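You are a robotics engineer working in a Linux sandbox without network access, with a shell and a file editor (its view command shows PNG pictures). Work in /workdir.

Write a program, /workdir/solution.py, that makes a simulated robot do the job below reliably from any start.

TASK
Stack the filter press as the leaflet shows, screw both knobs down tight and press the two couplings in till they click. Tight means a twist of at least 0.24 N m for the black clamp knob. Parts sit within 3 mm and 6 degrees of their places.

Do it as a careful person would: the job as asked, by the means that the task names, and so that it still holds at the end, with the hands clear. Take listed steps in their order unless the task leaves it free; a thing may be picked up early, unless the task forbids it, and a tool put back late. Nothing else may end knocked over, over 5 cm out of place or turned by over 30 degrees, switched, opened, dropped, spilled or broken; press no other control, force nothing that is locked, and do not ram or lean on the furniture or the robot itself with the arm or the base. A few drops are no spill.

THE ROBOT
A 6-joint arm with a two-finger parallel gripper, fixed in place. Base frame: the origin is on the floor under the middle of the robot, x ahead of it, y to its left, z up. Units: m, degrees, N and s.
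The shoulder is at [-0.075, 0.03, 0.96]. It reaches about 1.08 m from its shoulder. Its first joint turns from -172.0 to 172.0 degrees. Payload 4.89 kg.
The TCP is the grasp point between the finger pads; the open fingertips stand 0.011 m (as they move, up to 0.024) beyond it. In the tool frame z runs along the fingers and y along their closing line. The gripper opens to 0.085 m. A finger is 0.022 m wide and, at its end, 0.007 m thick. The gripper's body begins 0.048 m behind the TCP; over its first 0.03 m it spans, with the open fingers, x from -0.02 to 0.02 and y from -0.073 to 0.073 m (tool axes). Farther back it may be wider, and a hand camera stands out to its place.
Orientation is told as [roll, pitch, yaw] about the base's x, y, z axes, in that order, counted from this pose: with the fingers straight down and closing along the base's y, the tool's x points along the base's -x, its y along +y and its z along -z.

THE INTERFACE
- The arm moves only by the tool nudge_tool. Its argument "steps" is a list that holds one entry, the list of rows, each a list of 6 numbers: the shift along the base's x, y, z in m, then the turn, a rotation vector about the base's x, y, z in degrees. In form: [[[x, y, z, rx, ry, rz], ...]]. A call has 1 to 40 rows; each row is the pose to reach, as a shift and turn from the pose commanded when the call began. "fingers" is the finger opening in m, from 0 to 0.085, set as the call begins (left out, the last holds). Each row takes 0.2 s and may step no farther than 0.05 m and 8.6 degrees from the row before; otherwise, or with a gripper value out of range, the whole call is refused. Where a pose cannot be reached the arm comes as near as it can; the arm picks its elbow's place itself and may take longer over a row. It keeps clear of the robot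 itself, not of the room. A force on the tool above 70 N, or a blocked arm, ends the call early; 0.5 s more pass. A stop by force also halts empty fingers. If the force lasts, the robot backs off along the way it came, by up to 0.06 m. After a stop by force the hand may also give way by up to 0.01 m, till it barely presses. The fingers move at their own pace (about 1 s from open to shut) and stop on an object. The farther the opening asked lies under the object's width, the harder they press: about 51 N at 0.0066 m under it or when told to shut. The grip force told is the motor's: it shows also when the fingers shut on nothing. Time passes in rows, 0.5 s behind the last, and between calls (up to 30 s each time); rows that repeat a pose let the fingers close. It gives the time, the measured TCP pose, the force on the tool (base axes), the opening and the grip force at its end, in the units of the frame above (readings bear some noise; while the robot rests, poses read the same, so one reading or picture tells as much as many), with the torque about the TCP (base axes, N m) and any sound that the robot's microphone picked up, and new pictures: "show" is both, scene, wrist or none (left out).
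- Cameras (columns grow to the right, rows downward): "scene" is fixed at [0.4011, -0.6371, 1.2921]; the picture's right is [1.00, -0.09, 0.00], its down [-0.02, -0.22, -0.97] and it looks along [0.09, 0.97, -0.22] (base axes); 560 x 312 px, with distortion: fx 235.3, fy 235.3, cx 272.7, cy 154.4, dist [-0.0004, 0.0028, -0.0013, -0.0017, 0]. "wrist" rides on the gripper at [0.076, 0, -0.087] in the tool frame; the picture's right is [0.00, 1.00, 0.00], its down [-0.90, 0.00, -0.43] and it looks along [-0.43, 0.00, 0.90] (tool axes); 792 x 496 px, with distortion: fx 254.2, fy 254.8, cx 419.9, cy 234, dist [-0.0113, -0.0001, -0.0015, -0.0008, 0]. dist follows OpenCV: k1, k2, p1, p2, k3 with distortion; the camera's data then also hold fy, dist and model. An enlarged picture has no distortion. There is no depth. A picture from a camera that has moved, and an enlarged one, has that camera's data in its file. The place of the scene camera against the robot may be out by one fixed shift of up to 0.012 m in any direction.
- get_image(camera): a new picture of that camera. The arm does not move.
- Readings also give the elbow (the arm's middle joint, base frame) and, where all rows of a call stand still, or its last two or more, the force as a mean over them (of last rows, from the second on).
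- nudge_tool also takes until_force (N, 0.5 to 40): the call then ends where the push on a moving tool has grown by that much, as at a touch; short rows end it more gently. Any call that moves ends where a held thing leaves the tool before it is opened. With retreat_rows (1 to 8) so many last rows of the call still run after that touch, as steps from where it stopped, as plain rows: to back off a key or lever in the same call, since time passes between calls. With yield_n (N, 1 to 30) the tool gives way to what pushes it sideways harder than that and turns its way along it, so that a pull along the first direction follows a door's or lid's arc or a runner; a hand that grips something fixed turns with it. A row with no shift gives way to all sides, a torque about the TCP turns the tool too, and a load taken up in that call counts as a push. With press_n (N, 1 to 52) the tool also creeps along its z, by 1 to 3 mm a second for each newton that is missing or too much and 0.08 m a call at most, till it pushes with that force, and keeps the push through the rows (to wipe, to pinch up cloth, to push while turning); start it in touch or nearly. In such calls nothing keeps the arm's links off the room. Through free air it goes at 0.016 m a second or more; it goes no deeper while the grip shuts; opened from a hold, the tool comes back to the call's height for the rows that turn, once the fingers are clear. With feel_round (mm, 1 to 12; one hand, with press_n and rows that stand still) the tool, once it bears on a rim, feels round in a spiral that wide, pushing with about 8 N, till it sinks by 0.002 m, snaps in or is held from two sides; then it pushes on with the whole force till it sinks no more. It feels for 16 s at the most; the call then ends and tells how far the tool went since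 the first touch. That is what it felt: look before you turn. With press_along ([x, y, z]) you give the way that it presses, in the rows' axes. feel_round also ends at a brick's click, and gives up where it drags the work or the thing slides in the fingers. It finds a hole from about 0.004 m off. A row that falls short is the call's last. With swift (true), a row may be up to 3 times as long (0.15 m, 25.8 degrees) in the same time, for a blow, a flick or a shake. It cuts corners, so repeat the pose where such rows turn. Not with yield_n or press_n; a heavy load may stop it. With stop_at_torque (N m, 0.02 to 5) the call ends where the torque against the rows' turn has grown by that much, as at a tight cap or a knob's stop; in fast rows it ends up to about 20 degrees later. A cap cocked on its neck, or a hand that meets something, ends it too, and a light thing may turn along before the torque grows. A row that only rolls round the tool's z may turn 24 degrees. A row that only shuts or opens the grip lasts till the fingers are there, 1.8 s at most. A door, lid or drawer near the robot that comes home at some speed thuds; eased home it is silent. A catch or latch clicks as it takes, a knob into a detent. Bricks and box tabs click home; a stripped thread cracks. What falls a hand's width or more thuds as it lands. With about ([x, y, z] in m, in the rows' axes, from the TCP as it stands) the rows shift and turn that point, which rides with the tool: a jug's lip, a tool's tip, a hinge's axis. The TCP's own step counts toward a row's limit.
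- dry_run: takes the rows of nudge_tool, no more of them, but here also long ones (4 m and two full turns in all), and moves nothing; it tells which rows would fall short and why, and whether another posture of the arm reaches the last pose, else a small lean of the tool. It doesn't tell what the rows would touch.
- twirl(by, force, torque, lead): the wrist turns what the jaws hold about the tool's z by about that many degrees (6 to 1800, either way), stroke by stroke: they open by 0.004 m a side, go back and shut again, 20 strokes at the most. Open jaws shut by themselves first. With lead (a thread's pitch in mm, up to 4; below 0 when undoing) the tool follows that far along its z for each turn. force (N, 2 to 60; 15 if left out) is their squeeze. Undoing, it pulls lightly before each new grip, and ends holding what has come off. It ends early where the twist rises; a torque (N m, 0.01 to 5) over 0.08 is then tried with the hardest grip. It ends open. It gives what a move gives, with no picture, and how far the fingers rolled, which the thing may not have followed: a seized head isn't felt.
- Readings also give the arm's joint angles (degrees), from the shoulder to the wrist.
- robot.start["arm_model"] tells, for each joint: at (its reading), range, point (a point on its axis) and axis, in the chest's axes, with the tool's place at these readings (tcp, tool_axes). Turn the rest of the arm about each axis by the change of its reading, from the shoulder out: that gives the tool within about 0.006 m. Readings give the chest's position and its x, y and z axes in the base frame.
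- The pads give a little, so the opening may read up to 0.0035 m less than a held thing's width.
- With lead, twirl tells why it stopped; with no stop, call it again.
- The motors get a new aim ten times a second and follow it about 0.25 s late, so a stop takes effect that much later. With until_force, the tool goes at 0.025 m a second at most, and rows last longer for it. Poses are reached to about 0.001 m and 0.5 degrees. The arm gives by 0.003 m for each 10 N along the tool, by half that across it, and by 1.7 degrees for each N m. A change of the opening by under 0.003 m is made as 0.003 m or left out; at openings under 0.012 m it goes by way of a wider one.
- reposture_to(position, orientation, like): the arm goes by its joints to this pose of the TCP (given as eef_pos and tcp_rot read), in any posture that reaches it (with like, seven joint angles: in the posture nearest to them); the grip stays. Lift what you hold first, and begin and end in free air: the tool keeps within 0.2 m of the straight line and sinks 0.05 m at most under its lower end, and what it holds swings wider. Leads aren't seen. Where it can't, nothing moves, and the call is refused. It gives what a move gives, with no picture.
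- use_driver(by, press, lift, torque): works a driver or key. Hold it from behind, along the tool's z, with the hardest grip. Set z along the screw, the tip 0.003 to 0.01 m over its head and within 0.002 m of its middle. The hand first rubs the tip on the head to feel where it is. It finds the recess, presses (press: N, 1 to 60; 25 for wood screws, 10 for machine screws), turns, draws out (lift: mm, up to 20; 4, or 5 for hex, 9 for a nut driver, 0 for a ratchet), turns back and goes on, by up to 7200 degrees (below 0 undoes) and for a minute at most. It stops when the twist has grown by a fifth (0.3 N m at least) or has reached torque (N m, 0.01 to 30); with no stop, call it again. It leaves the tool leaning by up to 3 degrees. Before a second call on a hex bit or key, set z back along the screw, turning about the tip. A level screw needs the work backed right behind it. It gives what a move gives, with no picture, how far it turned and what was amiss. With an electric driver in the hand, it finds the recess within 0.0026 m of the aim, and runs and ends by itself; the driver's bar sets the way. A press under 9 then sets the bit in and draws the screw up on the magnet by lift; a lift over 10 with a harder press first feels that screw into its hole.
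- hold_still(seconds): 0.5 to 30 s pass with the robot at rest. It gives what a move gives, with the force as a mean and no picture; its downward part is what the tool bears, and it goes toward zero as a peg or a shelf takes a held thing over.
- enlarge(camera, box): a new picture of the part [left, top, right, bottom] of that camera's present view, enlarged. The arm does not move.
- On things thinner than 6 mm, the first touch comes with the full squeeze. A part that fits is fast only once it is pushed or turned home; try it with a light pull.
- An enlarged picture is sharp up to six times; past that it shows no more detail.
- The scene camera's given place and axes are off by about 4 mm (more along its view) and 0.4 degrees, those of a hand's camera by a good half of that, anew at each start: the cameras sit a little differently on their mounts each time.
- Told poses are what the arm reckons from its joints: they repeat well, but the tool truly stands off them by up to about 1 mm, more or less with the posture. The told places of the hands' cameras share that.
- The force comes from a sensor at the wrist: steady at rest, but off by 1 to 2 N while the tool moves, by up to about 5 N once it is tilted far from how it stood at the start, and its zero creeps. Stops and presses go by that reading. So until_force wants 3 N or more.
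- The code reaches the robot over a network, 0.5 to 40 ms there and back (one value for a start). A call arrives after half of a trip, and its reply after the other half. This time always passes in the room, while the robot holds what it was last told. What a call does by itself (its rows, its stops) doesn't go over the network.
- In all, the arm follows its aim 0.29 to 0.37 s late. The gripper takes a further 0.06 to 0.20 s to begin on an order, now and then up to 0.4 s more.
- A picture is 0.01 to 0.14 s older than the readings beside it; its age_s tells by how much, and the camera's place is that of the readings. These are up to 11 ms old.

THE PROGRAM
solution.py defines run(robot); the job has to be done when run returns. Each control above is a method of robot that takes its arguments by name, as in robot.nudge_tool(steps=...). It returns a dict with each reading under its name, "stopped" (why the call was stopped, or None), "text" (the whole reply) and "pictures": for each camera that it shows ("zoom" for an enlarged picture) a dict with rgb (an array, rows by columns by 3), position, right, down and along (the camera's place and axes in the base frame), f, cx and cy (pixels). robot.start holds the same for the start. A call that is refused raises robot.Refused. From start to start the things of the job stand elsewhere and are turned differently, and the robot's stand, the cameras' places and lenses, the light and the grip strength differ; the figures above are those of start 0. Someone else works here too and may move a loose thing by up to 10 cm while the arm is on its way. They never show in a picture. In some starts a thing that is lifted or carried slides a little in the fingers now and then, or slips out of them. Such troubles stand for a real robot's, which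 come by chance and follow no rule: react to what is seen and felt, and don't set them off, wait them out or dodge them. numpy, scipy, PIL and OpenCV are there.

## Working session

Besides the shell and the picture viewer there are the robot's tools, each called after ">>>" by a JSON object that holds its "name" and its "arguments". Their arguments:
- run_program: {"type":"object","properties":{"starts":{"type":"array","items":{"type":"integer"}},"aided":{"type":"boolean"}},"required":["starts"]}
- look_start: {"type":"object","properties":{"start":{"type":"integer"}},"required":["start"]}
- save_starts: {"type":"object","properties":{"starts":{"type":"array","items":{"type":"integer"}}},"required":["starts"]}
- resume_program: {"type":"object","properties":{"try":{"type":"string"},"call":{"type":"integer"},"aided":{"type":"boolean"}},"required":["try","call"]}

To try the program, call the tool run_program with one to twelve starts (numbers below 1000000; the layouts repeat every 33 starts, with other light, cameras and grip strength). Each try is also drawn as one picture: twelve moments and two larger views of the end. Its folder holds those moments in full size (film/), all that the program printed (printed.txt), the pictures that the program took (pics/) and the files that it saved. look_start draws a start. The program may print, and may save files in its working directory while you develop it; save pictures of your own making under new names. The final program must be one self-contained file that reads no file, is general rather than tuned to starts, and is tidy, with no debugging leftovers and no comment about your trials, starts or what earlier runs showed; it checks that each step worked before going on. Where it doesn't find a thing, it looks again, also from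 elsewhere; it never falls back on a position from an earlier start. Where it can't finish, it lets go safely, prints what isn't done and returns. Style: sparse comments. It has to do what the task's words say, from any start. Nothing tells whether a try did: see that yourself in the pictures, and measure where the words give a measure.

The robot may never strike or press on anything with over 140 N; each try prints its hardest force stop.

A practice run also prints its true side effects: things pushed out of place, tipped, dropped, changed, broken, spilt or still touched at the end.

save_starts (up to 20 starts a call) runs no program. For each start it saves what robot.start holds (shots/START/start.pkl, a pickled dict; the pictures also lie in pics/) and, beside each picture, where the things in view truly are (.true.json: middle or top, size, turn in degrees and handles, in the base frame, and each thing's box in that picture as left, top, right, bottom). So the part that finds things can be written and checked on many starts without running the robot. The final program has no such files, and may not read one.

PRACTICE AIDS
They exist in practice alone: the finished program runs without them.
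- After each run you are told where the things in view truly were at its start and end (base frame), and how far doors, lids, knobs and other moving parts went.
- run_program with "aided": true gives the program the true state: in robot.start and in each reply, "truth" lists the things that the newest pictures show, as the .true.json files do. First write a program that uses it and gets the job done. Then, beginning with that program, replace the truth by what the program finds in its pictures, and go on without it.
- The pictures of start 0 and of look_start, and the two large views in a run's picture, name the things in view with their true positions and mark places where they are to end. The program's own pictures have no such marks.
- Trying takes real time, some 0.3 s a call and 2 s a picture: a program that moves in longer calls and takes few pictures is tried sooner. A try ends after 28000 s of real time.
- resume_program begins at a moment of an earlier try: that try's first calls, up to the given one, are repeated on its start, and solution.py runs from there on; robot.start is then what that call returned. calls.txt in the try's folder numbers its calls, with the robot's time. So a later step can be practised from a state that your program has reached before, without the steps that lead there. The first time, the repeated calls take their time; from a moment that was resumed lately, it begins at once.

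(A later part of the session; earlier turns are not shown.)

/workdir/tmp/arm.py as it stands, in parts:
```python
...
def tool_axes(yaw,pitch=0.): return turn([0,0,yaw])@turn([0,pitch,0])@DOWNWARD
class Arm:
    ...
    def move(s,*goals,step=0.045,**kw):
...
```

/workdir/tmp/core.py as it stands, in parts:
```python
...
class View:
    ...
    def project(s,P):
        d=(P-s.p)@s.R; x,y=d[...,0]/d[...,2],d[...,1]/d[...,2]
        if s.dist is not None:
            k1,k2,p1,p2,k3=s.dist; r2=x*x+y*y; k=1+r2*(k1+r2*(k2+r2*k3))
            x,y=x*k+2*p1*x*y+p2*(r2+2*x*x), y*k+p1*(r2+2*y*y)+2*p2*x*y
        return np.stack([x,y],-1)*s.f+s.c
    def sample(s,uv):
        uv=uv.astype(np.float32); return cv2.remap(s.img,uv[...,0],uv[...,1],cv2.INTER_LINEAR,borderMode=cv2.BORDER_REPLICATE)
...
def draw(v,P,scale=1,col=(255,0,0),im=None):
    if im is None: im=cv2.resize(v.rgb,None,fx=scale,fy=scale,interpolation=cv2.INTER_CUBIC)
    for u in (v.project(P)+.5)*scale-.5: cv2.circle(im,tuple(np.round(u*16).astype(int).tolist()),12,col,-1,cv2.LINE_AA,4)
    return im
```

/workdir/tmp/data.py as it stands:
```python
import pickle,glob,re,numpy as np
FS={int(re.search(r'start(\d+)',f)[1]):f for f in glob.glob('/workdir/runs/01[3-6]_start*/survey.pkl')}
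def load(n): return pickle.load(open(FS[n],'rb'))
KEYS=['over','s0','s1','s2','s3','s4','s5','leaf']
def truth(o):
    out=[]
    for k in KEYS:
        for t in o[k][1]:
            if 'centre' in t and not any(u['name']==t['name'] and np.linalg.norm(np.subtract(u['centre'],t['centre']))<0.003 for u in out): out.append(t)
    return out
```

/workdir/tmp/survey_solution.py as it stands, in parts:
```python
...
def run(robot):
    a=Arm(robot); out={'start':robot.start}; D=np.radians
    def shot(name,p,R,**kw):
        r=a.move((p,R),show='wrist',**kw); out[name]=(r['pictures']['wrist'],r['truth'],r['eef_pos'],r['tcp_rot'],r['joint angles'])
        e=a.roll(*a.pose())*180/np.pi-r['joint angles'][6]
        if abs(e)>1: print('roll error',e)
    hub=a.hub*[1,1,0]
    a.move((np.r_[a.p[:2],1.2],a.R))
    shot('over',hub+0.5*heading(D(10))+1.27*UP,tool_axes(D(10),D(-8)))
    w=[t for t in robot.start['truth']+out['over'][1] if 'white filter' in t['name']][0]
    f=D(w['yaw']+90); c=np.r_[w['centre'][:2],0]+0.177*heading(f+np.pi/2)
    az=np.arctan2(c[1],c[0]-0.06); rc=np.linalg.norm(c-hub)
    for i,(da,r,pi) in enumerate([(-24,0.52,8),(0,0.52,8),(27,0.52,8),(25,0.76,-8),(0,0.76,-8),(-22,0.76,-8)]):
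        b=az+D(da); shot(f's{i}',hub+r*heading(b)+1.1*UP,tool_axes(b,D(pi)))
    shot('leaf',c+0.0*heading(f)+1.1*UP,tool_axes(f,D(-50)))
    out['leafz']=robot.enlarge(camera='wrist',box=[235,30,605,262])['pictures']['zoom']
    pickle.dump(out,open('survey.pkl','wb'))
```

View /workdir/tmp/m.png

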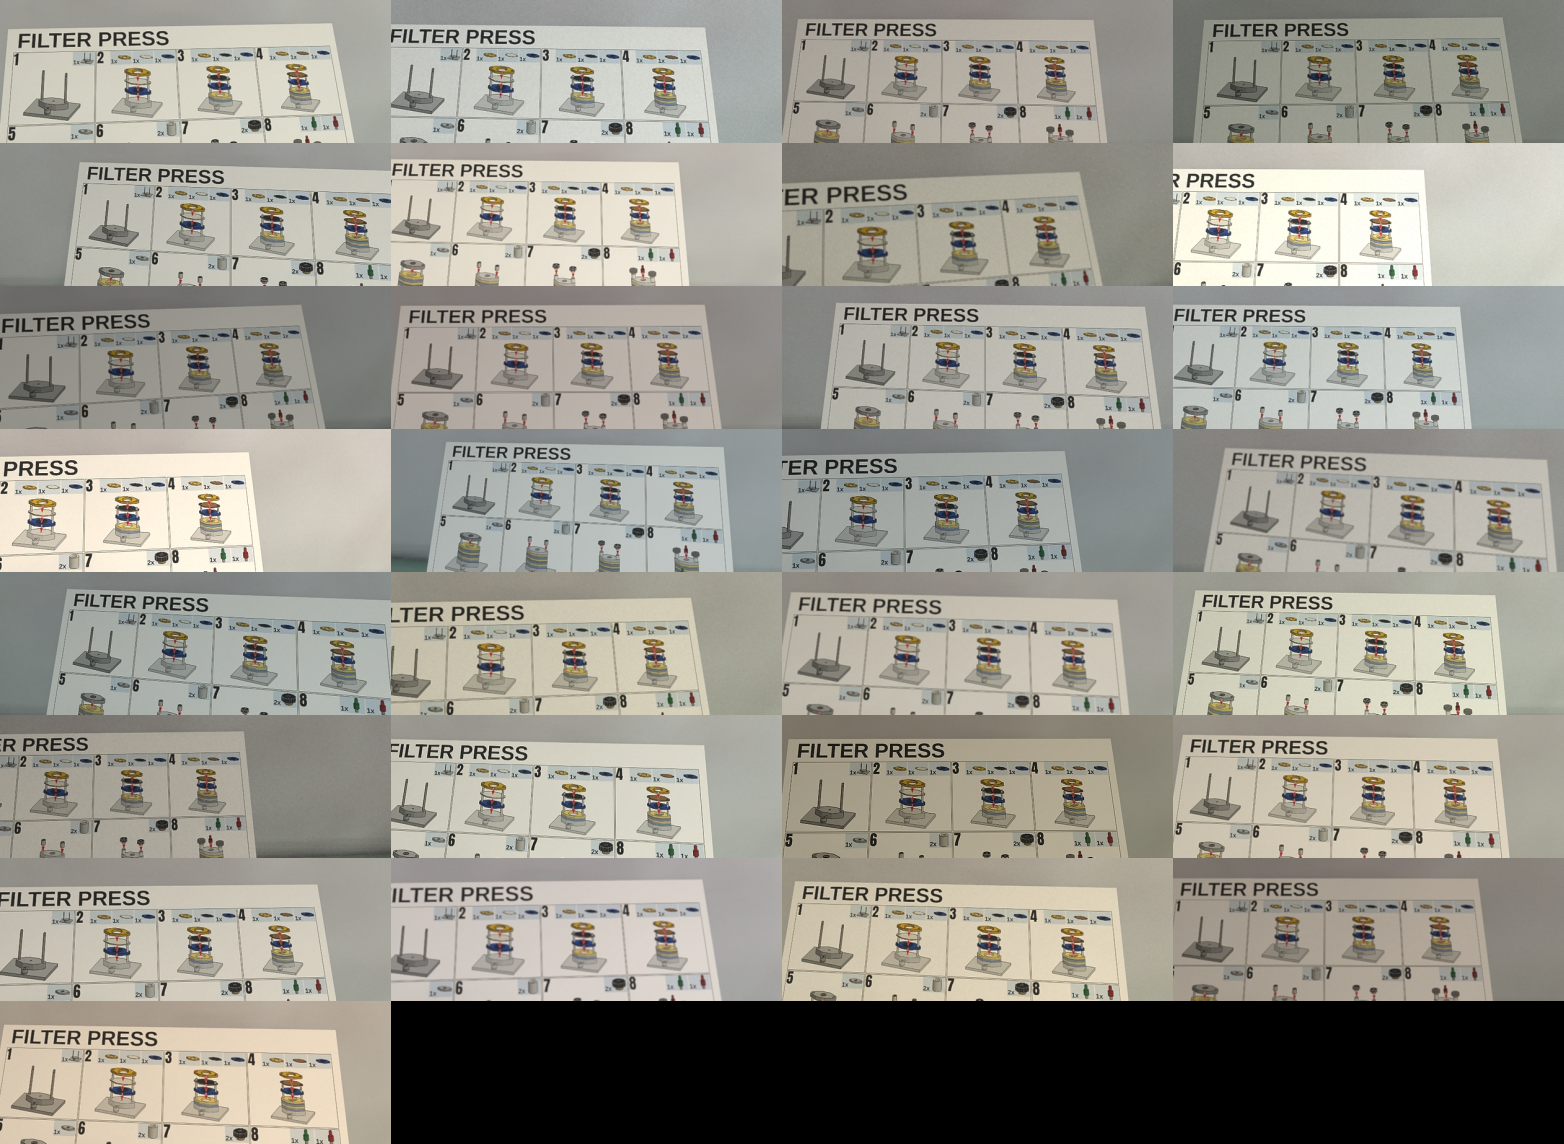

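```bash
cd /workdir; cat > tmp/topmap.py <<'EOF'
import sys; sys.path.insert(0,'tmp')
from data import *; from core import *
def top(n,res=0.0025):
    o=load(n); T=truth(o)
    w=[t for t in T if 'white filter' in t['name']][0]; f=np.radians(w['yaw']+90)
    c=np.r_[w['centre'][:2],0]+0.177*np.array([-np.sin(f),np.cos(f),0])
    a,b=np.meshgrid(np.arange(0.62,-0.68,-res),np.arange(0.5,-0.5,-res))
    P=c+np.stack([b,a,0*a],-1)@rz(f).T+[0,0,0.742]
    best=np.full(a.shape,1e9); im=np.zeros(a.shape+(3,),np.uint8)
    for k in ['over','s0','s1','s2','s3','s4','s5']:
        v=View(o[k][0]); uv=v.project(P); d=(P-v.p)@v.R
        ok=(d[...,2]>0)&(uv[...,0]>0)&(uv[...,0]<791)&(uv[...,1]>0)&(uv[...,1]<265)&(np.abs(d[...,0]/d[...,2])<1.8)&(np.abs(d[...,1]/d[...,2])<1.2)
        cost=np.where(ok,np.linalg.norm(P-v.p,axis=-1),1e9); m=cost<best
        im[m]=v.sample(uv)[m]; best=np.minimum(best,cost)
    r=np.hypot(P[...,0]-0.06,P[...,1])
    for R in (0.5,0.92,1.05): im[np.abs(r-R)<res*.5]=(255,0,0)
    az=np.arctan2(c[1],c[0]-0.06)
    q=(np.array([0.06,0,0])-c)@rz(f)
    for t in np.linspace(0.3,1,60):
        x=q*(1-t); im[int((0.5-x[0])/res)%400,int((0.62-x[1])/res)%520]=(255,0,0)
    return cv2.putText(im,str(n),(5,30),0,1,(255,0,0),2)
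ns=list(map(int,sys.argv[1:])); t=[top(n) for n in ns]
while len(t)%3: t.append(t[0]*0)
cv2.imwrite('tmp/m.png',np.vstack([np.hstack(t[i:i+3]) for i in range(0,len(t),3)])[...,::-1])
EOF
python3 tmp/topmap.py 1 2 3 4 5 6 7 8 9
```

```text
(no output)
```

View /workdir/tmp/m.png

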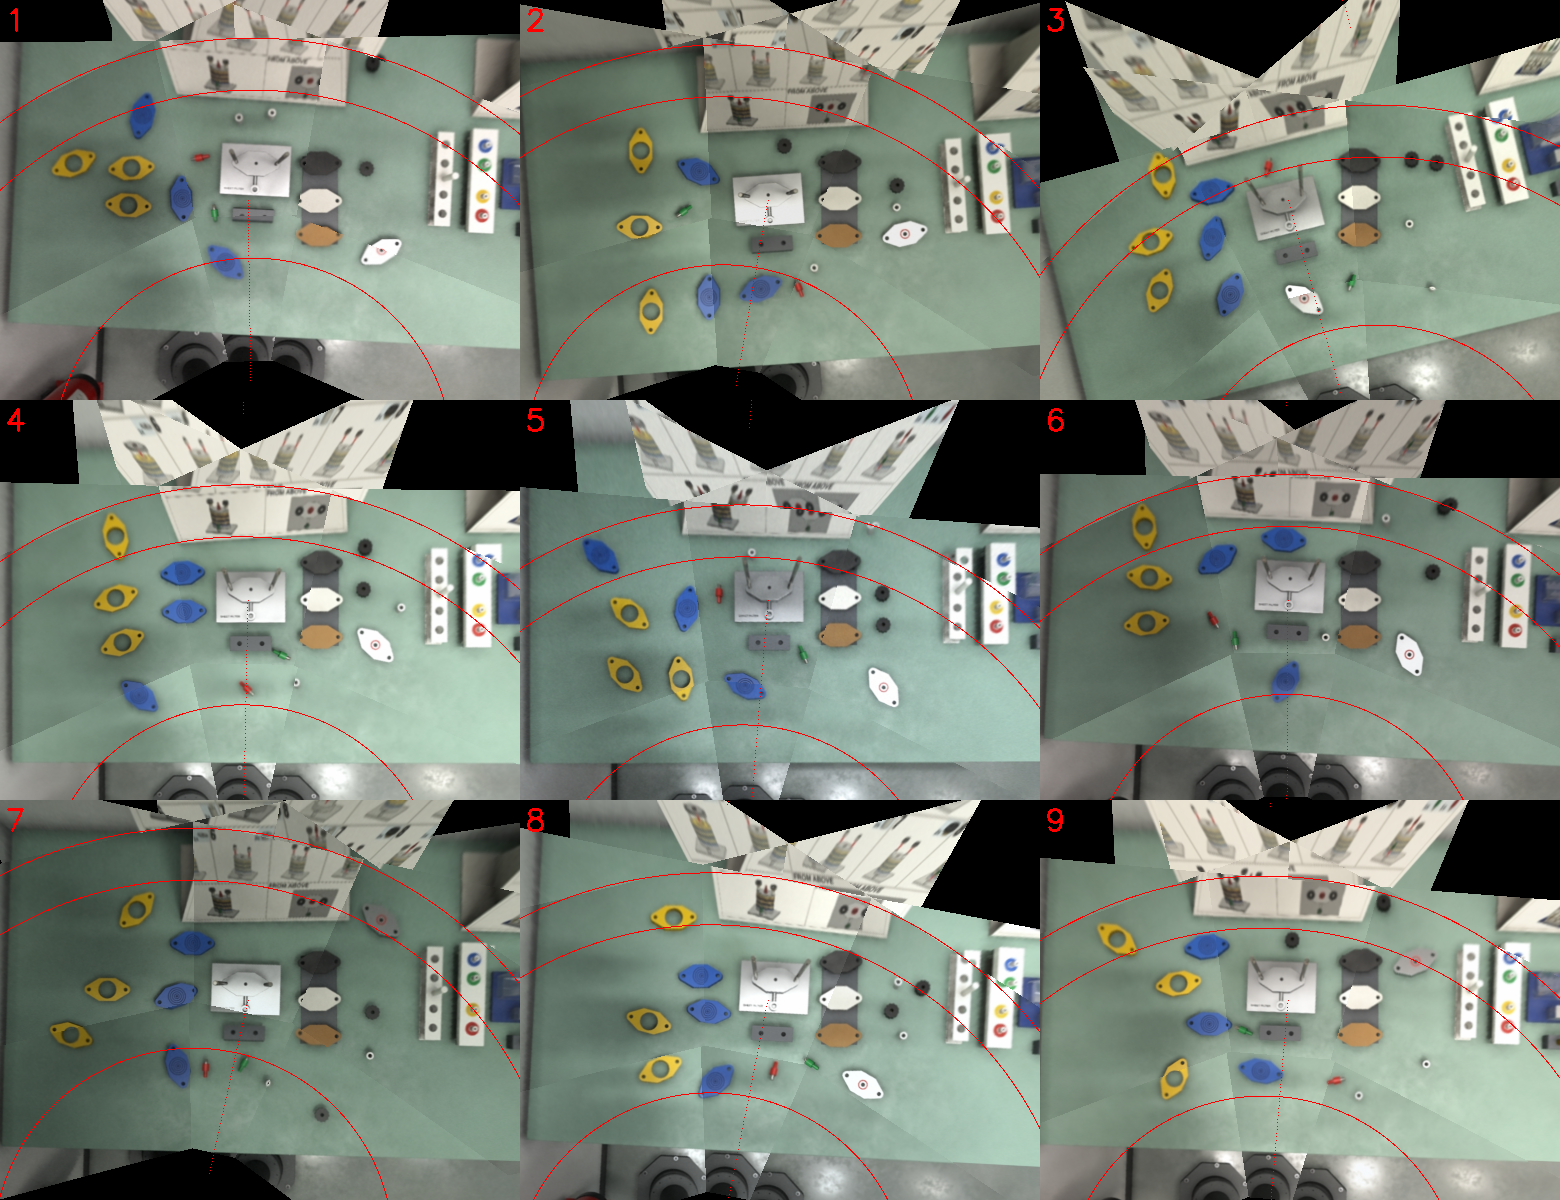

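```bash
cd /workdir; python3 -c "
import pickle,numpy as np
np.set_printoptions(precision=4,suppress=True)
for n in (0,2):
    s=pickle.load(open(f'shots/{n}/start.pkl','rb')); m=s['arm_model']
    for k,v in m.items(): print(k,np.array(v))
    print(s['eef_pos'],s['chest position'],s['chest axes'])
for n in range(33):
    s=pickle.load(open(f'shots/{n}/start.pkl','rb')); print(n,s['eef_pos'],s['tcp_rot'],s['joint angles'],np.round(s['pictures']['scene']['position'],2))
"
```

```text
at [ 77.41  -6.02   0.   114.81 108.78  89.94  77.35]
range [[-170.  170.]
 [ -95.  112.]
 [   0.    0.]
 [   2.  164.]
 [ -66.  273.]
 [-170.  170.]
 [-175.  175.]]
point [[ 0.06    0.      0.    ]
 [-0.0747  0.0301  0.    ]
 [-0.0747  0.0301  0.    ]
 [ 0.0434 -0.042   0.4227]
 [ 0.1243  0.3202  0.2964]
 [ 0.0004  0.3479  0.2964]
 [ 0.0221  0.4455  0.1964]]
axis [[ 0.      0.      1.    ]
 [-0.976   0.218   0.    ]
 [ 0.      0.      0.    ]
 [-0.976   0.218   0.    ]
 [ 0.976  -0.218   0.    ]
 [-0.218  -0.976   0.0001]
 [-0.0011  0.0001 -1.    ]]
slides [False False False False False False False]
tcp [0.0219 0.4455 0.0543]
tool_axes [[-1.     -0.001   0.0011]
 [-0.001   1.      0.0001]
 [-0.0011  0.0001 -1.    ]]
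[0.0217, 0.4454, 1.0144] [0.0, 0.0, 0.96] [[1.0, 0.0, 0.0], [0.0, 1.0, 0.0], [0.0, 0.0, 1.0]]
at [-66.89 -13.25   0.   121.72 108.4   89.96 -66.83]
range [[-170.  170.]
 [ -95.  112.]
 [   0.    0.]
 [   2.  164.]
 [ -66.  273.]
 [-170.  170.]
 [-175.  175.]]
point [[ 0.06    0.      0.    ]
 [ 0.1869  0.0542  0.    ]
 [ 0.1869  0.0542  0.    ]
 [ 0.0282  0.0924  0.4137]
 [ 0.1741 -0.2496  0.2895]
 [ 0.2909 -0.1998  0.2895]
 [ 0.3302 -0.2916  0.1894]]
axis [[ 0.      0.      1.    ]
 [ 0.9197  0.3925  0.    ]
 [ 0.      0.      0.    ]
 [ 0.9197  0.3925  0.    ]
 [-0.9197 -0.3925  0.    ]
 [-0.3925  0.9197  0.0011]
 [ 0.0002  0.0013 -1.    ]]
slides [False False False False False False False]
tcp [ 0.3302 -0.2914  0.0474]
tool_axes [[-1.      0.0011 -0.0002]
 [ 0.0011  1.      0.0013]
 [ 0.0002  0.0013 -1.    ]]
[0.3305, -0.2913, 1.0074] [-0.0, -0.0001, 0.96] [[1.0, 0.0004, 0.0], [-0.0004, 1.0, 0.0], [0.0, 0.0, 1.0]]
0 [0.0217, 0.4454, 1.0144] [0.0, 0.1, 0.1] [77.4, -6.0, 0.0, 114.8, 108.8, 89.9, 77.4] [ 0.4  -0.64  1.29]
1 [0.5607, 0.0029, 1.0396] [0.0, 0.0, 0.0] [-15.2, 0.6, 0.0, 104.7, 105.3, 90.0, -15.2] [ 0.22 -0.64  1.45]
2 [0.3305, -0.2913, 1.0074] [0.1, 0.0, 0.0] [-66.9, -13.3, 0.0, 121.7, 108.4, 90.0, -66.8] [ 0.41 -0.65  1.44]
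3 [0.0132, 0.6192, 1.0175] [0.0, 0.0, 0.1] [81.9, 17.7, 0.0, 87.9, 105.6, 90.0, 81.8] [ 0.06 -0.64  1.29]
4 [0.3665, 0.3491, 1.0554] [0.0, 0.0, -0.1] [32.0, -5.1, 0.0, 107.8, 102.7, 90.0, 32.0] [ 0.39 -0.64  1.29]
5 [0.1574, 0.4183, 1.0483] [0.0, 0.0, 0.0] [58.7, -10.0, 0.0, 113.0, 103.0, 90.0, 58.7] [0.4  0.65 1.44]
6 [0.5289, 0.2593, 1.0471] [0.0, 0.0, 0.0] [14.5, 5.1, 0.0, 98.8, 103.9, 90.0, 14.4] [ 0.05 -0.49  1.29]
7 [0.4015, -0.4413, 1.0055] [0.0, 0.0, 0.1] [-66.2, 9.8, 0.0, 99.8, 109.6, 90.0, -66.3] [ 0.06 -0.5   1.29]
8 [0.3212, 0.3773, 1.0447] [0.0, 0.0, 0.0] [38.4, -5.5, 0.0, 109.7, 104.2, 90.0, 38.3] [0.4  0.65 1.44]
9 [0.4101, 0.3044, 1.0829] [0.0, 0.0, 0.0] [24.2, -5.9, 0.0, 104.4, 98.5, 90.0, 24.2] [ 0.05 -0.49  1.45]
10 [0.55, 0.1069, 1.0548] [0.0, 0.0, 0.1] [-3.2, 0.2, 0.0, 102.8, 103.0, 90.0, -3.2] [0.22 0.64 1.44]
11 [0.501, 0.373, 1.0763] [0.0, 0.0, 0.0] [26.8, 10.1, 0.0, 88.7, 98.8, 90.0, 26.8] [ 0.4  -0.64  1.45]
12 [0.0941, 0.516, 1.0938] [0.0, 0.0, 0.0] [71.2, 1.4, 0.0, 95.7, 97.2, 90.0, 71.2] [0.05 0.65 1.44]
13 [0.4598, 0.4308, 0.9924] [0.0, 0.0, 0.0] [34.0, 14.3, 0.0, 96.2, 110.5, 90.0, 33.9] [ 0.4  -0.64  1.45]
14 [0.3232, 0.5015, 0.9992] [0.0, 0.0, 0.0] [48.6, 11.2, 0.0, 99.1, 110.3, 90.0, 48.6] [ 0.05 -0.64  1.45]
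15 [0.5192, 0.211, 1.0182] [0.0, 0.0, 0.0] [9.3, 2.1, 0.0, 106.4, 108.5, 90.0, 9.3] [0.05 0.5  1.44]
16 [0.5561, 0.0047, 0.991] [0.0, 0.0, 0.0] [-15.1, 2.2, 0.0, 110.6, 112.8, 90.0, -15.2] [ 0.06 -0.64  1.29]
17 [0.1421, -0.448, 1.037] [0.0, 0.0, -0.1] [-96.7, -5.8, 0.0, 111.1, 105.3, 90.0, -96.7] [ 0.06 -0.65  1.29]
18 [0.5514, 0.099, 1.0415] [-0.1, 0.1, 0.1] [-4.1, 0.6, 0.0, 104.3, 104.9, 90.1, -4.2] [ 0.06 -0.65  1.29]
19 [0.5587, 0.0466, 1.0225] [0.0, 0.0, 0.0] [-10.2, 1.3, 0.0, 106.6, 107.9, 90.0, -10.2] [ 0.06 -0.64  1.29]
20 [0.132, 0.5365, 0.9881] [0.0, 0.0, 0.0] [68.0, 8.5, 0.0, 104.1, 112.6, 90.0, 68.0] [ 0.05 -0.64  1.45]
21 [0.0474, 0.4976, 0.9903] [0.0, 0.0, 0.0] [75.8, 2.4, 0.0, 110.4, 112.8, 90.0, 75.9] [ 0.22 -0.49  1.29]
22 [0.3825, 0.2365, 1.0214] [0.0, 0.0, 0.0] [16.7, -13.5, 0.0, 119.8, 106.2, 90.0, 16.7] [ 0.39 -0.49  1.29]
23 [0.23, 0.5201, 1.0925] [-0.1, 0.0, 0.0] [57.7, 5.6, 0.0, 91.4, 97.1, 90.0, 57.7] [ 0.22 -0.49  1.29]
24 [0.5523, 0.0949, 1.0576] [0.0, 0.0, 0.0] [-4.6, 0.1, 0.0, 102.5, 102.6, 90.0, -4.6] [0.23 0.5  1.28]
25 [0.3717, 0.2491, 1.0579] [-0.1, 0.0, 0.0] [19.1, -15.0, 0.0, 115.3, 100.4, 90.1, 19.1] [ 0.4  -0.49  1.29]
26 [0.2405, 0.3845, 1.0084] [0.0, 0.0, 0.1] [46.4, -9.1, 0.0, 118.3, 109.2, 90.0, 46.4] [0.22 0.65 1.28]
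27 [0.2235, 0.5043, 1.0341] [0.0, 0.0, 0.1] [57.4, 4.9, 0.0, 101.0, 105.9, 90.0, 57.3] [ 0.06 -0.64  1.45]
28 [0.5323, 0.1163, 1.0108] [0.0, 0.2, -0.1] [-2.2, -0.1, 0.0, 109.7, 109.4, 90.0, -2.1] [ 0.23 -0.49  1.29]
29 [0.1841, 0.3906, 1.044] [0.2, 0.3, -0.3] [53.1, -13.0, 0.0, 116.0, 103.0, 89.6, 53.4] [ 0.22 -0.64  1.29]
30 [0.2343, 0.3931, 1.011] [0.0, 0.0, 0.0] [47.9, -8.4, 0.0, 117.4, 109.0, 90.0, 47.9] [ 0.22 -0.64  1.45]
31 [0.4902, 0.3989, 1.0145] [0.0, 0.0, 0.0] [29.6, 13.2, 0.0, 94.2, 107.4, 90.0, 29.6] [ 0.22 -0.49  1.29]
32 [0.5931, -0.0967, 1.0068] [0.0, 0.0, 0.0] [-24.6, 7.6, 0.0, 102.1, 109.7, 90.0, -24.6] [0.22 0.64 1.28]
```

```bash
cd /workdir; cat > tmp/kin.py <<'EOF'
import numpy as np, cv2, pickle
from scipy.spatial.transform import Rotation
UP=np.array([0,0,1.]); DOWN=np.diag([-1.,1.,-1.])
def unit(v): return v/np.linalg.norm(v)
def turn(v): return cv2.Rodrigues(np.asarray(v,float))[0]
def heading(a): return np.array([np.cos(a),np.sin(a),0.])
class Kin:
    def __init__(s,start):
        m=start['arm_model']; P,A=np.array(m['point']),np.array(m['axis'])
        s.hub=np.array(start['chest position'])+P[0]
        s.upper=np.linalg.norm(np.cross(P[3]-P[1],A[1])); s.fore=np.linalg.norm(np.cross(P[4]-P[3],A[1]))
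        s.side=(P[5]-P[0])@A[1]; s.wrist=abs((P[6]-P[5])@A[5]); s.hand=(m['tcp']-P[5])@A[6]
    def ik(s,p,R):
        z=R[:,2]; w=p-s.hand*z-s.hub; a=np.arctan2(w[1],w[0])-np.arcsin(min(1,s.side/np.hypot(w[0],w[1])))
        r,n=heading(a),heading(a+np.pi/2); u=unit(np.cross(z,n)); v=w-s.wrist*u
        x,y=v@r,v[2]; c=(x*x+y*y-s.upper**2-s.fore**2)/(2*s.upper*s.fore)
        if abs(c)>1: return None
        e=np.arccos(c); sh=np.arctan2(x,y)-np.arctan2(s.fore*np.sin(e),s.upper+s.fore*c)
        return np.array([a,sh,e,sh+e-np.arctan2(-u[2],u@r),np.arccos(z@n),np.arctan2(u@R[:,1],-u@R[:,0])])
    def fk(s,q):
        r,n=heading(q[0]),heading(q[0]+np.pi/2); d=lambda t:np.sin(t)*r+np.cos(t)*UP
        u=d(q[1]+q[2]-q[3]+np.pi/2); z=np.cos(q[4])*n+np.sin(q[4])*np.cross(n,u); x=turn(z*q[5])@-u
        return s.hub+s.upper*d(q[1])+s.fore*d(q[1]+q[2])+s.side*n+s.wrist*u+s.hand*z,np.stack([x,np.cross(z,x),z],1)
EOF
cat tmp/arm.py > solution.py; sed -n '/^class Kin/,$p' tmp/kin.py >> solution.py; cat >> solution.py <<'EOF'
def run(robot):
    a=Arm(robot); k=Kin(robot.start); D=np.radians; out={}
    def rows_to(q1,n=38):
        q0=k.ik(a.p,a.R); P=[k.fk(q0+t*(q1-q0)) for t in np.arange(1,n+1)/n]
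        return [[*map(float,p-a.p),*map(float,Rotation.from_matrix(R@a.R.T).as_rotvec(degrees=True))] for p,R in P]
    def dry(q1):
        t=robot.dry_run(steps=[rows_to(D(q1))])['text']; print(q1,np.round(k.fk(D(q1))[0],3),t[:30],t[t.find('('):][:90])
    for e in (20,14,10,6,3): dry([10,75,e,75+e-90,90,0])
    for az in (-90,-45,0,45,90):
        for sh in (-12,-25): dry([az,sh,100,100+sh,90,0])
    for j7 in (165,170,174,-170): dry([10,30,70,100,90,j7])
    cam=robot.start['pictures']['scene']; c=np.array(cam['position']); al=np.array(cam['along'])
    p=np.array([0.36,-0.22,1.18]); v=p-c; az=np.arctan2(v[1],v[0])
    for name,yaw,w in (('side',az-np.pi/2,0.085),('front',az,0.085),('front3',az,0.035),('front0',az,0.0)):
        r=a.move((p,tool_axes(yaw)),fingers=w); r=robot.hold_still(seconds=1)
        d=p+[0,0,0.12]-c; u=cam['cx']+cam['f']*(d@cam['right'])/(d@al); vv=cam['cy']+cam['f']*(d@cam['down'])/(d@al)
        z=robot.enlarge(camera='scene',box=[int(u-150),int(vv-84),int(u+150),int(vv+84)])['pictures']['zoom']
        out[name]=(z,r['eef_pos'],r['tcp_rot'],r['joint angles'],r['opening'])
    pickle.dump(out,open('hand.pkl','wb'))
EOF
```

```text
(no output)
```

>>> {"name": "run_program", "arguments": {"starts": [16]}}

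```text
start 16: the program ran to its end; ended at 16 s after 31 calls; force stops 0; side effects: none; picture: runs/018_start16/film.png
truly, at the start (base frame, m): blue drain plate middle [0.458, 0.479, 0.745], turned -42.0 degrees; white filter pad middle [0.796, 0.281, 0.756], turned -48.0 degrees; yellow spacer frame middle [0.356, 0.582, 0.745], turned -42.0 degrees; blue drain plate middle [0.578, 0.587, 0.745], turned -70.0 degrees; black filter pad middle [0.863, 0.341, 0.756], turned -48.0 degrees; yellow spacer frame middle [0.418, 0.647, 0.745], turned -44.0 degrees; blue drain plate middle [0.487, 0.71, 0.745], turned 148.0 degrees; brown filter pad middle [0.729, 0.222, 0.756], turned -48.0 degrees; yellow spacer frame middle [0.378, 0.297, 0.745], turned -153.0 degrees; steel head plate middle [0.789, 0.061, 0.747], turned 68.0 degrees; white sleeve middle [1.051, 0.276, 0.751], turned 89.0 degrees; black clamp knob middle [0.855, 0.17, 0.75], turned -132.0 degrees; black clamp knob middle [0.945, 0.26, 0.75], turned 88.0 degrees; red inlet coupling middle [0.496, 0.549, 0.748], turned 48.0 degrees; green outlet coupling middle [0.635, 0.224, 0.748], turned 80.0 degrees; coupling block middle [0.571, 0.345, 0.749], turned -45.0 degrees
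truly, at the end (base frame, m): blue drain plate middle [0.458, 0.479, 0.745], turned -42.0 degrees; white filter pad middle [0.796, 0.281, 0.756], turned -48.0 degrees; yellow spacer frame middle [0.356, 0.582, 0.745], turned -42.0 degrees; blue drain plate middle [0.578, 0.587, 0.745], turned -70.0 degrees; black filter pad middle [0.863, 0.341, 0.756], turned -48.0 degrees; yellow spacer frame middle [0.418, 0.647, 0.745], turned -44.0 degrees; blue drain plate middle [0.487, 0.71, 0.745], turned 148.0 degrees; brown filter pad middle [0.729, 0.222, 0.756], turned -48.0 degrees; yellow spacer frame middle [0.378, 0.297, 0.745], turned -153.0 degrees; steel head plate middle [0.789, 0.061, 0.747], turned 68.0 degrees; black clamp knob middle [0.855, 0.17, 0.75], turned -132.0 degrees; black clamp knob middle [0.945, 0.26, 0.75], turned 88.0 degrees; red inlet coupling middle [0.496, 0.549, 0.748], turned 48.0 degrees; green outlet coupling middle [0.635, 0.224, 0.748], turned 80.0 degrees
[10, 75, 20, 5, 90, 0] [0.587 0.229 0.936] every row is in reach h
[10, 75, 14, -1, 90, 0] [0.588 0.229 0.977] every row is in reach h
[10, 75, 10, -5, 90, 0] [0.587 0.229 1.004] every row is in reach h
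[10, 75, 6, -9, 90, 0] [0.584 0.228 1.031] every row is in reach h
[10, 75, 3, -12, 90, 0] [0.58  0.228 1.051] every row is in reach h
[-90, -12, 100, 88, 90, 0] [ 0.194 -0.404  1.147] every row is in reach h
[-90, -25, 100, 75, 90, 0] [ 0.194 -0.299  1.204] every row is in reach h
[-45, -12, 100, 88, 90, 0] [ 0.44  -0.191  1.147] every row is in reach h
[-45, -25, 100, 75, 90, 0] [ 0.366 -0.117  1.204] every row is in reach h
[0, -12, 100, 88, 90, 0] [0.463 0.134 1.147] every row is in reach h
[0, -25, 100, 75, 90, 0] [0.359 0.134 1.204] every row is in reach h
[45, -12, 100, 88, 90, 0] [0.25  0.38  1.147] every row is in reach h
[45, -25, 100, 75, 90, 0] [0.176 0.306 1.204] would fall short: row 33, 34,  (row 33: the arm would meet the robot's body; short by 0.013 m and 1.0 degrees; no clear p
[90, -12, 100, 88, 90, 0] [-0.074  0.403  1.147] would fall short: row 37, 38 ( (row 37: the arm would meet the robot's body; short by 0.022 m and 2.0 degrees; another po
[90, -25, 100, 75, 90, 0] [-0.074  0.299  1.204] would fall short: row 26, 27,  (row 26: the arm would meet the robot's body; short by 0.018 m and 2.0 degrees; another po
[10, 30, 70, 100, 90, 165] [0.724 0.253 1.018] every row is in reach h
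[10, 30, 70, 100, 90, 170] [0.724 0.253 1.018] every row is in reach h
[10, 30, 70, 100, 90, 174] [0.724 0.253 1.018] every row is in reach h
[10, 30, 70, 100, 90, -170] [0.724 0.253 1.018] every row is in reach h
```

```bash
cd /workdir; cat > tmp/hand.py <<'EOF'
import sys; sys.path.insert(0,'tmp')
from core import *; import pickle
o=pickle.load(open('runs/018_start16/hand.pkl','rb')); ims=[]
for k,(pic,p,rot,j,w) in o.items():
    v=View(pic); R=Rot.from_euler('xyz',rot,degrees=True).as_matrix()@np.diag([-1.,1,-1]); p=np.array(p)
    ax=R[:,0] if k=='side' else R[:,1]; res=0.0006
    a,b=np.meshgrid(np.arange(-0.12,0.13,res),np.arange(-0.31,0.04,res))
    im=v.sample(v.project(p+a[...,None]*ax+b[...,None]*R[:,2])).astype(np.uint8)
    im=np.clip(255*(im/255.)**0.6,0,255).astype(np.uint8)
    for t in np.arange(-0.1,0.13,0.02): x=int((t+.12)/res); im[::4,x]=(255,0,0); cv2.putText(im,str(round(t*1000)),(x-10,10),0,0.33,(255,0,0))
    for t in np.arange(-0.3,0.04,0.02): y=int((t+.31)/res); im[y,::4]=(255,0,0); cv2.putText(im,str(round(t*1000)),(0,y),0,0.33,(255,0,0))
    ims.append(im); print(k,j,w,(v.p-p)@R)
cv2.imwrite('tmp/m.png',np.hstack(ims)[...,::-1])
EOF
python3 tmp/hand.py
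```

```text
side [-57.4, -19.2, 0.0, 100.2, 80.9, 89.9, -22.3] 0.0853 [ 0.00205956 -0.51714858 -0.11549935]
front [-57.3, -19.1, 0.0, 100.2, 80.9, 90.2, -112.1] 0.0853 [ 0.51763042  0.00219891 -0.11368976]
front3 [-57.3, -19.1, 0.0, 100.2, 80.9, 90.2, -112.1] 0.0352 [ 0.51763042  0.00219891 -0.11368976]
front0 [-57.3, -19.1, 0.0, 100.2, 80.9, 90.2, -112.1] 0.0 [ 0.51763278  0.00129583 -0.1136929 ]
```

View /workdir/tmp/m.png

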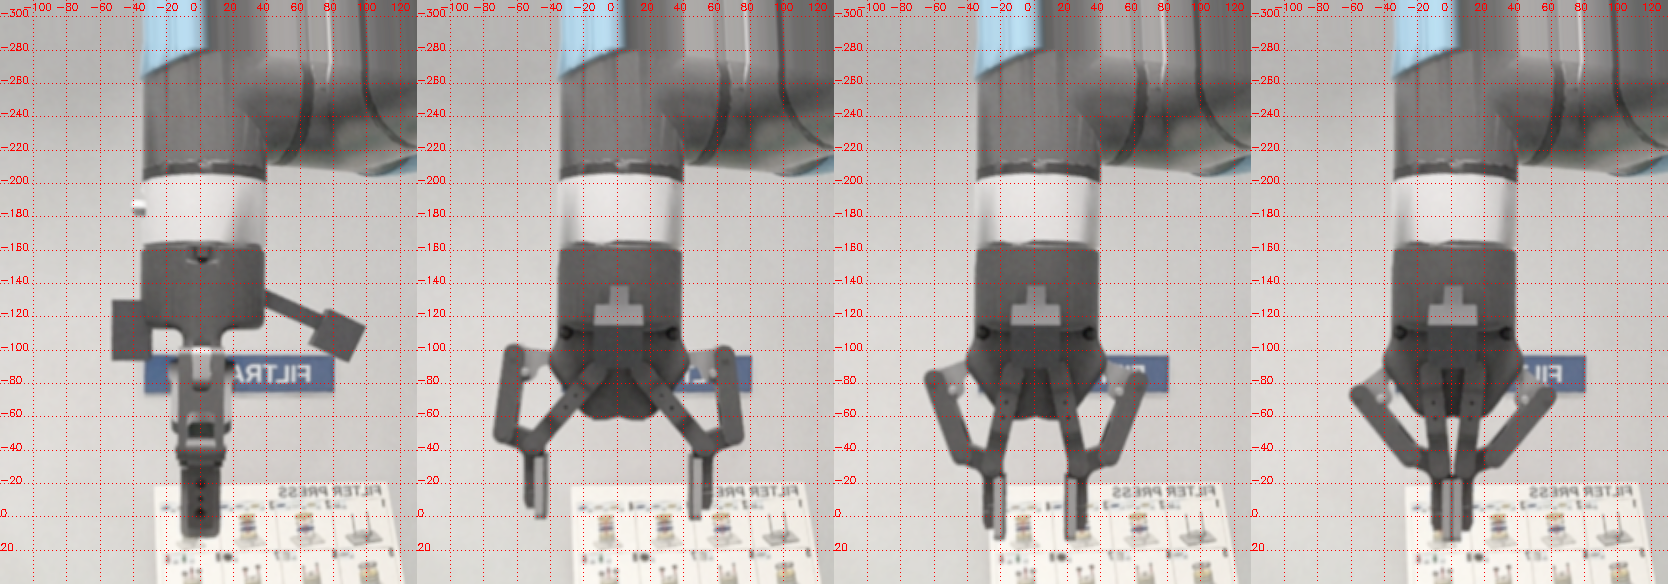

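```bash
cd /workdir
python3 - <<'EOF'
import sys,json,glob; sys.path.insert(0,'tmp')
from data import *
names={}
for n in range(33):
    o=load(n)
    for k in KEYS:
        for t in o[k][1]: names.setdefault(t['name'],t)
    for f in glob.glob(f'shots/{n}/**/*.true.json',recursive=True):
        d=json.load(open(f))
        for t in (d if isinstance(d,list) else d.get('things',[])): names.setdefault(t['name'],t)
for k,t in names.items(): print(k,{a:(np.round(b,3).tolist() if a!='name' and not isinstance(b,(str,dict)) else b) for a,b in t.items() if a in('centre','size','yaw','top')})
L=[]
for n in range(33):
    T=truth(load(n)); far=[]
    for t in T:
        c=np.array(t['centre']); r=np.hypot(c[0]-.06,c[1]); az=np.degrees(np.arctan2(c[1],c[0]-.06))
        if r>0.905: far.append(f"{t['name'].split()[0][:3]}{t['name'].split()[-1][0]} {r:.3f}"+(f"/{(t['yaw']-az+90)%180-90:.0f}" if t['size'][0]>0.1 else ''))
    print(n,len(T),', '.join(far))
EOF
```

```text
blue drain plate {'centre': [0.47, 0.554, 0.745], 'size': [0.114, 0.056, 0.01], 'yaw': -39.0}
white filter pad {'centre': [0.699, 0.31, 0.756], 'size': [0.114, 0.056, 0.004], 'yaw': -41.0}
yellow spacer frame {'centre': [0.314, 0.448, 0.745], 'size': [0.114, 0.056, 0.01], 'yaw': 160.0}
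black filter pad {'centre': [0.758, 0.377, 0.756], 'size': [0.114, 0.056, 0.004], 'yaw': -41.0}
brown filter pad {'centre': [0.639, 0.242, 0.756], 'size': [0.114, 0.056, 0.004], 'yaw': -41.0}
steel head plate {'centre': [0.724, 0.119, 0.747], 'size': [0.114, 0.056, 0.014], 'yaw': 100.0}
white sleeve {'centre': [0.913, 0.324, 0.751], 'size': [0.018, 0.018, 0.022], 'yaw': -161.0}
black clamp knob {'centre': [0.753, 0.542, 0.75], 'size': [0.036, 0.036, 0.021], 'yaw': 40.0}
red inlet coupling {'centre': [0.519, 0.323, 0.748], 'size': [0.017, 0.017, 0.046], 'yaw': 117.0}
green outlet coupling {'centre': [0.326, 0.648, 0.748], 'size': [0.017, 0.017, 0.046], 'yaw': -50.0}
pad rest {'centre': [0.699, 0.31, 0.747], 'size': [0.09, 0.22, 0.014], 'yaw': -41.0}
coupling block {'centre': [0.571, 0.416, 0.749], 'size': [0.1, 0.036, 0.018], 'yaw': -45.0}
filter press base {'centre': [0.545, 0.531, 0.817], 'size': [0.17, 0.125, 0.154], 'yaw': -45.0}
leaflet {'centre': [0.795, 0.791, 0.873], 'size': [0.42, 0.193, 0.265], 'yaw': -45.0}
vial carrier {'centre': [0.971, 0.172, 0.778], 'size': [0.223, 0.041, 0.076], 'yaw': 45.0}
0 18 yelf 1.015/-51, whis 0.912
1 18 blak 1.019
2 16 
3 19 blup 0.925/77, yelf 1.017/-23, blak 0.908, blak 0.907, redc 0.929, leal 1.080/88
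4 18 yelf 0.970/-7, blak 0.937
5 16 blap 0.932/-75, blup 0.985/27, whis 0.920, whis 1.034
6 19 yelf 0.982/-14, whis 0.961, blak 1.038
7 19 step 0.936/80, leal 0.928/-79
8 16 yelf 0.937/84, blak 0.919
9 16 yelf 0.956/32, step 0.909/-45, blak 1.012
10 16 yelf 0.965/-78
11 18 whis 0.980, blak 1.066
12 16 whis 0.921, blak 0.935
13 17 yelf 0.931/-33
14 18 yelf 0.934/89, yelf 1.027/-89, whis 0.957, blak 0.965
15 16 
16 17 whis 0.963, whis 1.029, blak 0.922
17 16 yelf 0.997/-4
18 16 blak 0.973
19 16 blap 0.937/-68, yelf 0.945/-30, whis 1.049, blak 0.970
20 20 yelf 0.993/90, blak 0.962, viac 0.927/34
21 16 blap 0.914/-84, yelf 0.913/67, yelf 1.027/10, blak 1.007
22 16 yelf 0.929/40, blak 0.966
23 18 yelf 0.981/-90
24 16 yelf 0.947/60, blak 0.977, blak 0.959
25 18 whis 0.913, blak 0.952
26 16 yelf 0.961/-66, whis 1.038
27 16 blup 1.015/64, yelf 0.928/54, blak 1.027
28 19 whis 0.947
29 18 yelf 0.993/38, blak 0.941
30 21 whis 0.994
31 16 yelf 0.955/41, blak 1.010, redc 0.933
32 16 yelf 0.910/76, blak 0.984
```

```bash
cd /workdir; python3 - <<'EOF'
import sys; sys.path.insert(0,'tmp')
from kin import *
k=Kin(pickle.load(open('shots/0/start.pkl','rb'))); D=np.radians
print(k.upper,k.fore,k.side,k.wrist,k.hand)
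for az in (-90,-75,-59,-45,-30,-15,-7,0,10,15,30,45,59,75,90):
    row=[]
    for t in (0,15,30,40,50,60):
        z=np.sin(D(t))*heading(D(az))-np.cos(D(t))*UP; x=np.cos(D(t))*heading(D(az))+np.sin(D(t))*UP
        R=np.stack([x,np.cross(z,x),z],1); best=0,0
        for r in np.arange(0.8,1.15,0.002):
            q=k.ik(np.array([0.06+r,0,0.742])-0.018*z+0.011*x,R)
            if q is not None and q[2]>D(10): best=r,np.degrees(q[5])
        row.append('%.3f(%4.0f)'%best)
    print(az,*row)
EOF
cat > tmp/leaffit.py <<'EOF'
import sys; sys.path.insert(0,'tmp')
from data import *; from core import *
for n in (1,3,7,8):
    o=load(n); t=[t for t in truth(o) if t['name']=='leaflet'][0] if n!=8 else None
    if t is None: continue
    yaw=np.radians(t['yaw']+90); c=np.array(t['centre'])
    def shape(x,v):
        R=rz(x[2]); w,L,lean=x[3:6]; up=np.array([np.sin(lean),0,np.cos(lean)]); z=np.array([0,0,x[6]])
        a,b=np.array([0,-w/2,0])+z,np.array([0,w/2,0])+z
        P,T=cat(seg(a,b,40),seg(b,b+L*up,30),seg(b+L*up,a+L*up,40),seg(a+L*up,a,30))
        P=P@R.T+[x[0],x[1],0.74]; uv=v.project(P)
        return P,T@R.T,(uv[:,1]<265)|(v.dist is None)
    p=c-0.0965*np.array([np.cos(yaw),np.sin(yaw),0])
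    vs=[View(o[k][0]) for k in('s3','s4','s5','leaf','over')]+[View(o['leafz'])]
    x,e=fit(shape,[p[0],p[1],yaw,0.42,0.29,0.45,0.002],vs,[25,15,10,6,4,3,2],[.1,.1,.1,.1,.1,.3,.01])
    print(n,t['centre'],t['size'],t['yaw'],np.round(x,4),np.round(p,3),np.degrees(x[[2,5]]),np.mean(np.abs(e)<1))
cv2.imwrite('tmp/m.png',np.vstack([np.hstack([draw(v,shape(x,v)[0]) for v in vs[i:i+2]]) for i in(1,3)])[...,::-1])
EOF
python3 tmp/leaffit.py
```

```text
0.42506992490111556 0.39204681931187757 0.1340118 0.09999820000000001 0.24208611
-90 0.922( -99) 0.920( -95) 0.914( -91) 0.908( -88) 0.902( -84) 0.892( -79)
-75 0.918(-114) 0.934(-111) 0.946(-108) 0.948(-108) 0.948(-108) 0.944(-109)
-59 0.916(-130) 0.950(-127) 0.974(-127) 0.984(-128) 0.988(-131) 0.982(-136)
-45 0.914(-144) 0.960(-142) 0.996(-142) 1.012(-144) 1.018(-147) 1.014(-152)
-30 0.912(-159) 0.968(-157) 1.014(-158) 1.034(-159) 1.044(-161) 1.046(-165)
-15 0.912(-174) 0.974(-173) 1.024(-173) 1.048(-173) 1.064(-174) 1.068(-175)
-7 0.910( 179) 0.976( 179) 1.028( 180) 1.054( 180) 1.070( 180) 1.074( 180)
0 0.910( 172) 0.976( 172) 1.030( 173) 1.056( 173) 1.072( 174) 1.076( 175)
10 0.910( 162) 0.976( 162) 1.028( 163) 1.054( 164) 1.070( 166) 1.076( 169)
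15 0.912( 157) 0.974( 156) 1.026( 158) 1.052( 159) 1.068( 162) 1.072( 165)
30 0.912( 142) 0.970( 141) 1.016( 142) 1.040( 144) 1.054( 147) 1.056( 153)
45 0.914( 127) 0.960( 125) 1.000( 125) 1.020( 126) 1.030( 129) 1.032( 135)
59 0.916( 113) 0.950( 110) 0.978( 109) 0.992( 108) 1.002( 109) 1.004( 111)
75 0.918(  97) 0.936(  93) 0.946(  89) 0.950(  86) 0.952(  82) 0.950(  77)
90 0.922(  82) 0.920(  78) 0.914(  72) 0.906(  67) 0.894(  60) 0.878(  50)Traceback (most recent call last):
  File "/workdir/tmp/leaffit.py", line 4, in <module>
    o=load(n); t=[t for t in truth(o) if t['name']=='leaflet'][0] if n!=8 else None
                 ~~~~~~~~~~~~~~~~~~~~~~~~~~~~~~~~~~~~~~~~~~~~~^^^
IndexError: list index out of range
```

View /workdir/tmp/m.png

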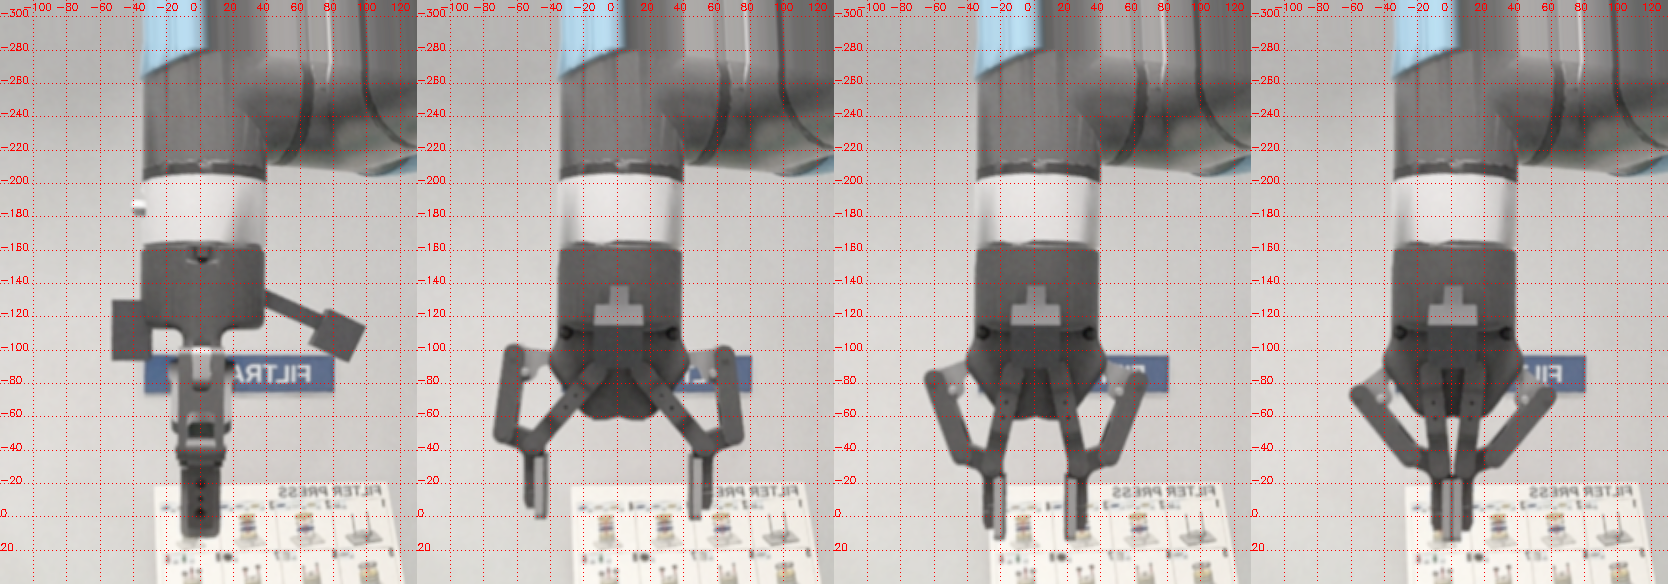

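```bash
cd /workdir; sed -i 's/for n in (1,3,7,8):/for n in (7,3):/' tmp/leaffit.py; python3 tmp/leaffit.py
```

```text
7 [0.976, -0.15, 0.873] [0.42, 0.193, 0.265] -88.0 [ 0.8833 -0.1533  0.0511  0.4236  0.3022  0.5239  0.004 ] [ 0.88  -0.153  0.873] [ 2.92945625 30.01964021] 0.8676470588235294
3 [0.795, 0.791, 0.873] [0.42, 0.193, 0.265] -45.0 [0.7263 0.7223 0.7868 0.4159 0.2969 0.5182 0.0096] [0.727 0.723 0.873] [45.08286121 29.6930521 ] 0.9086651053864169
```

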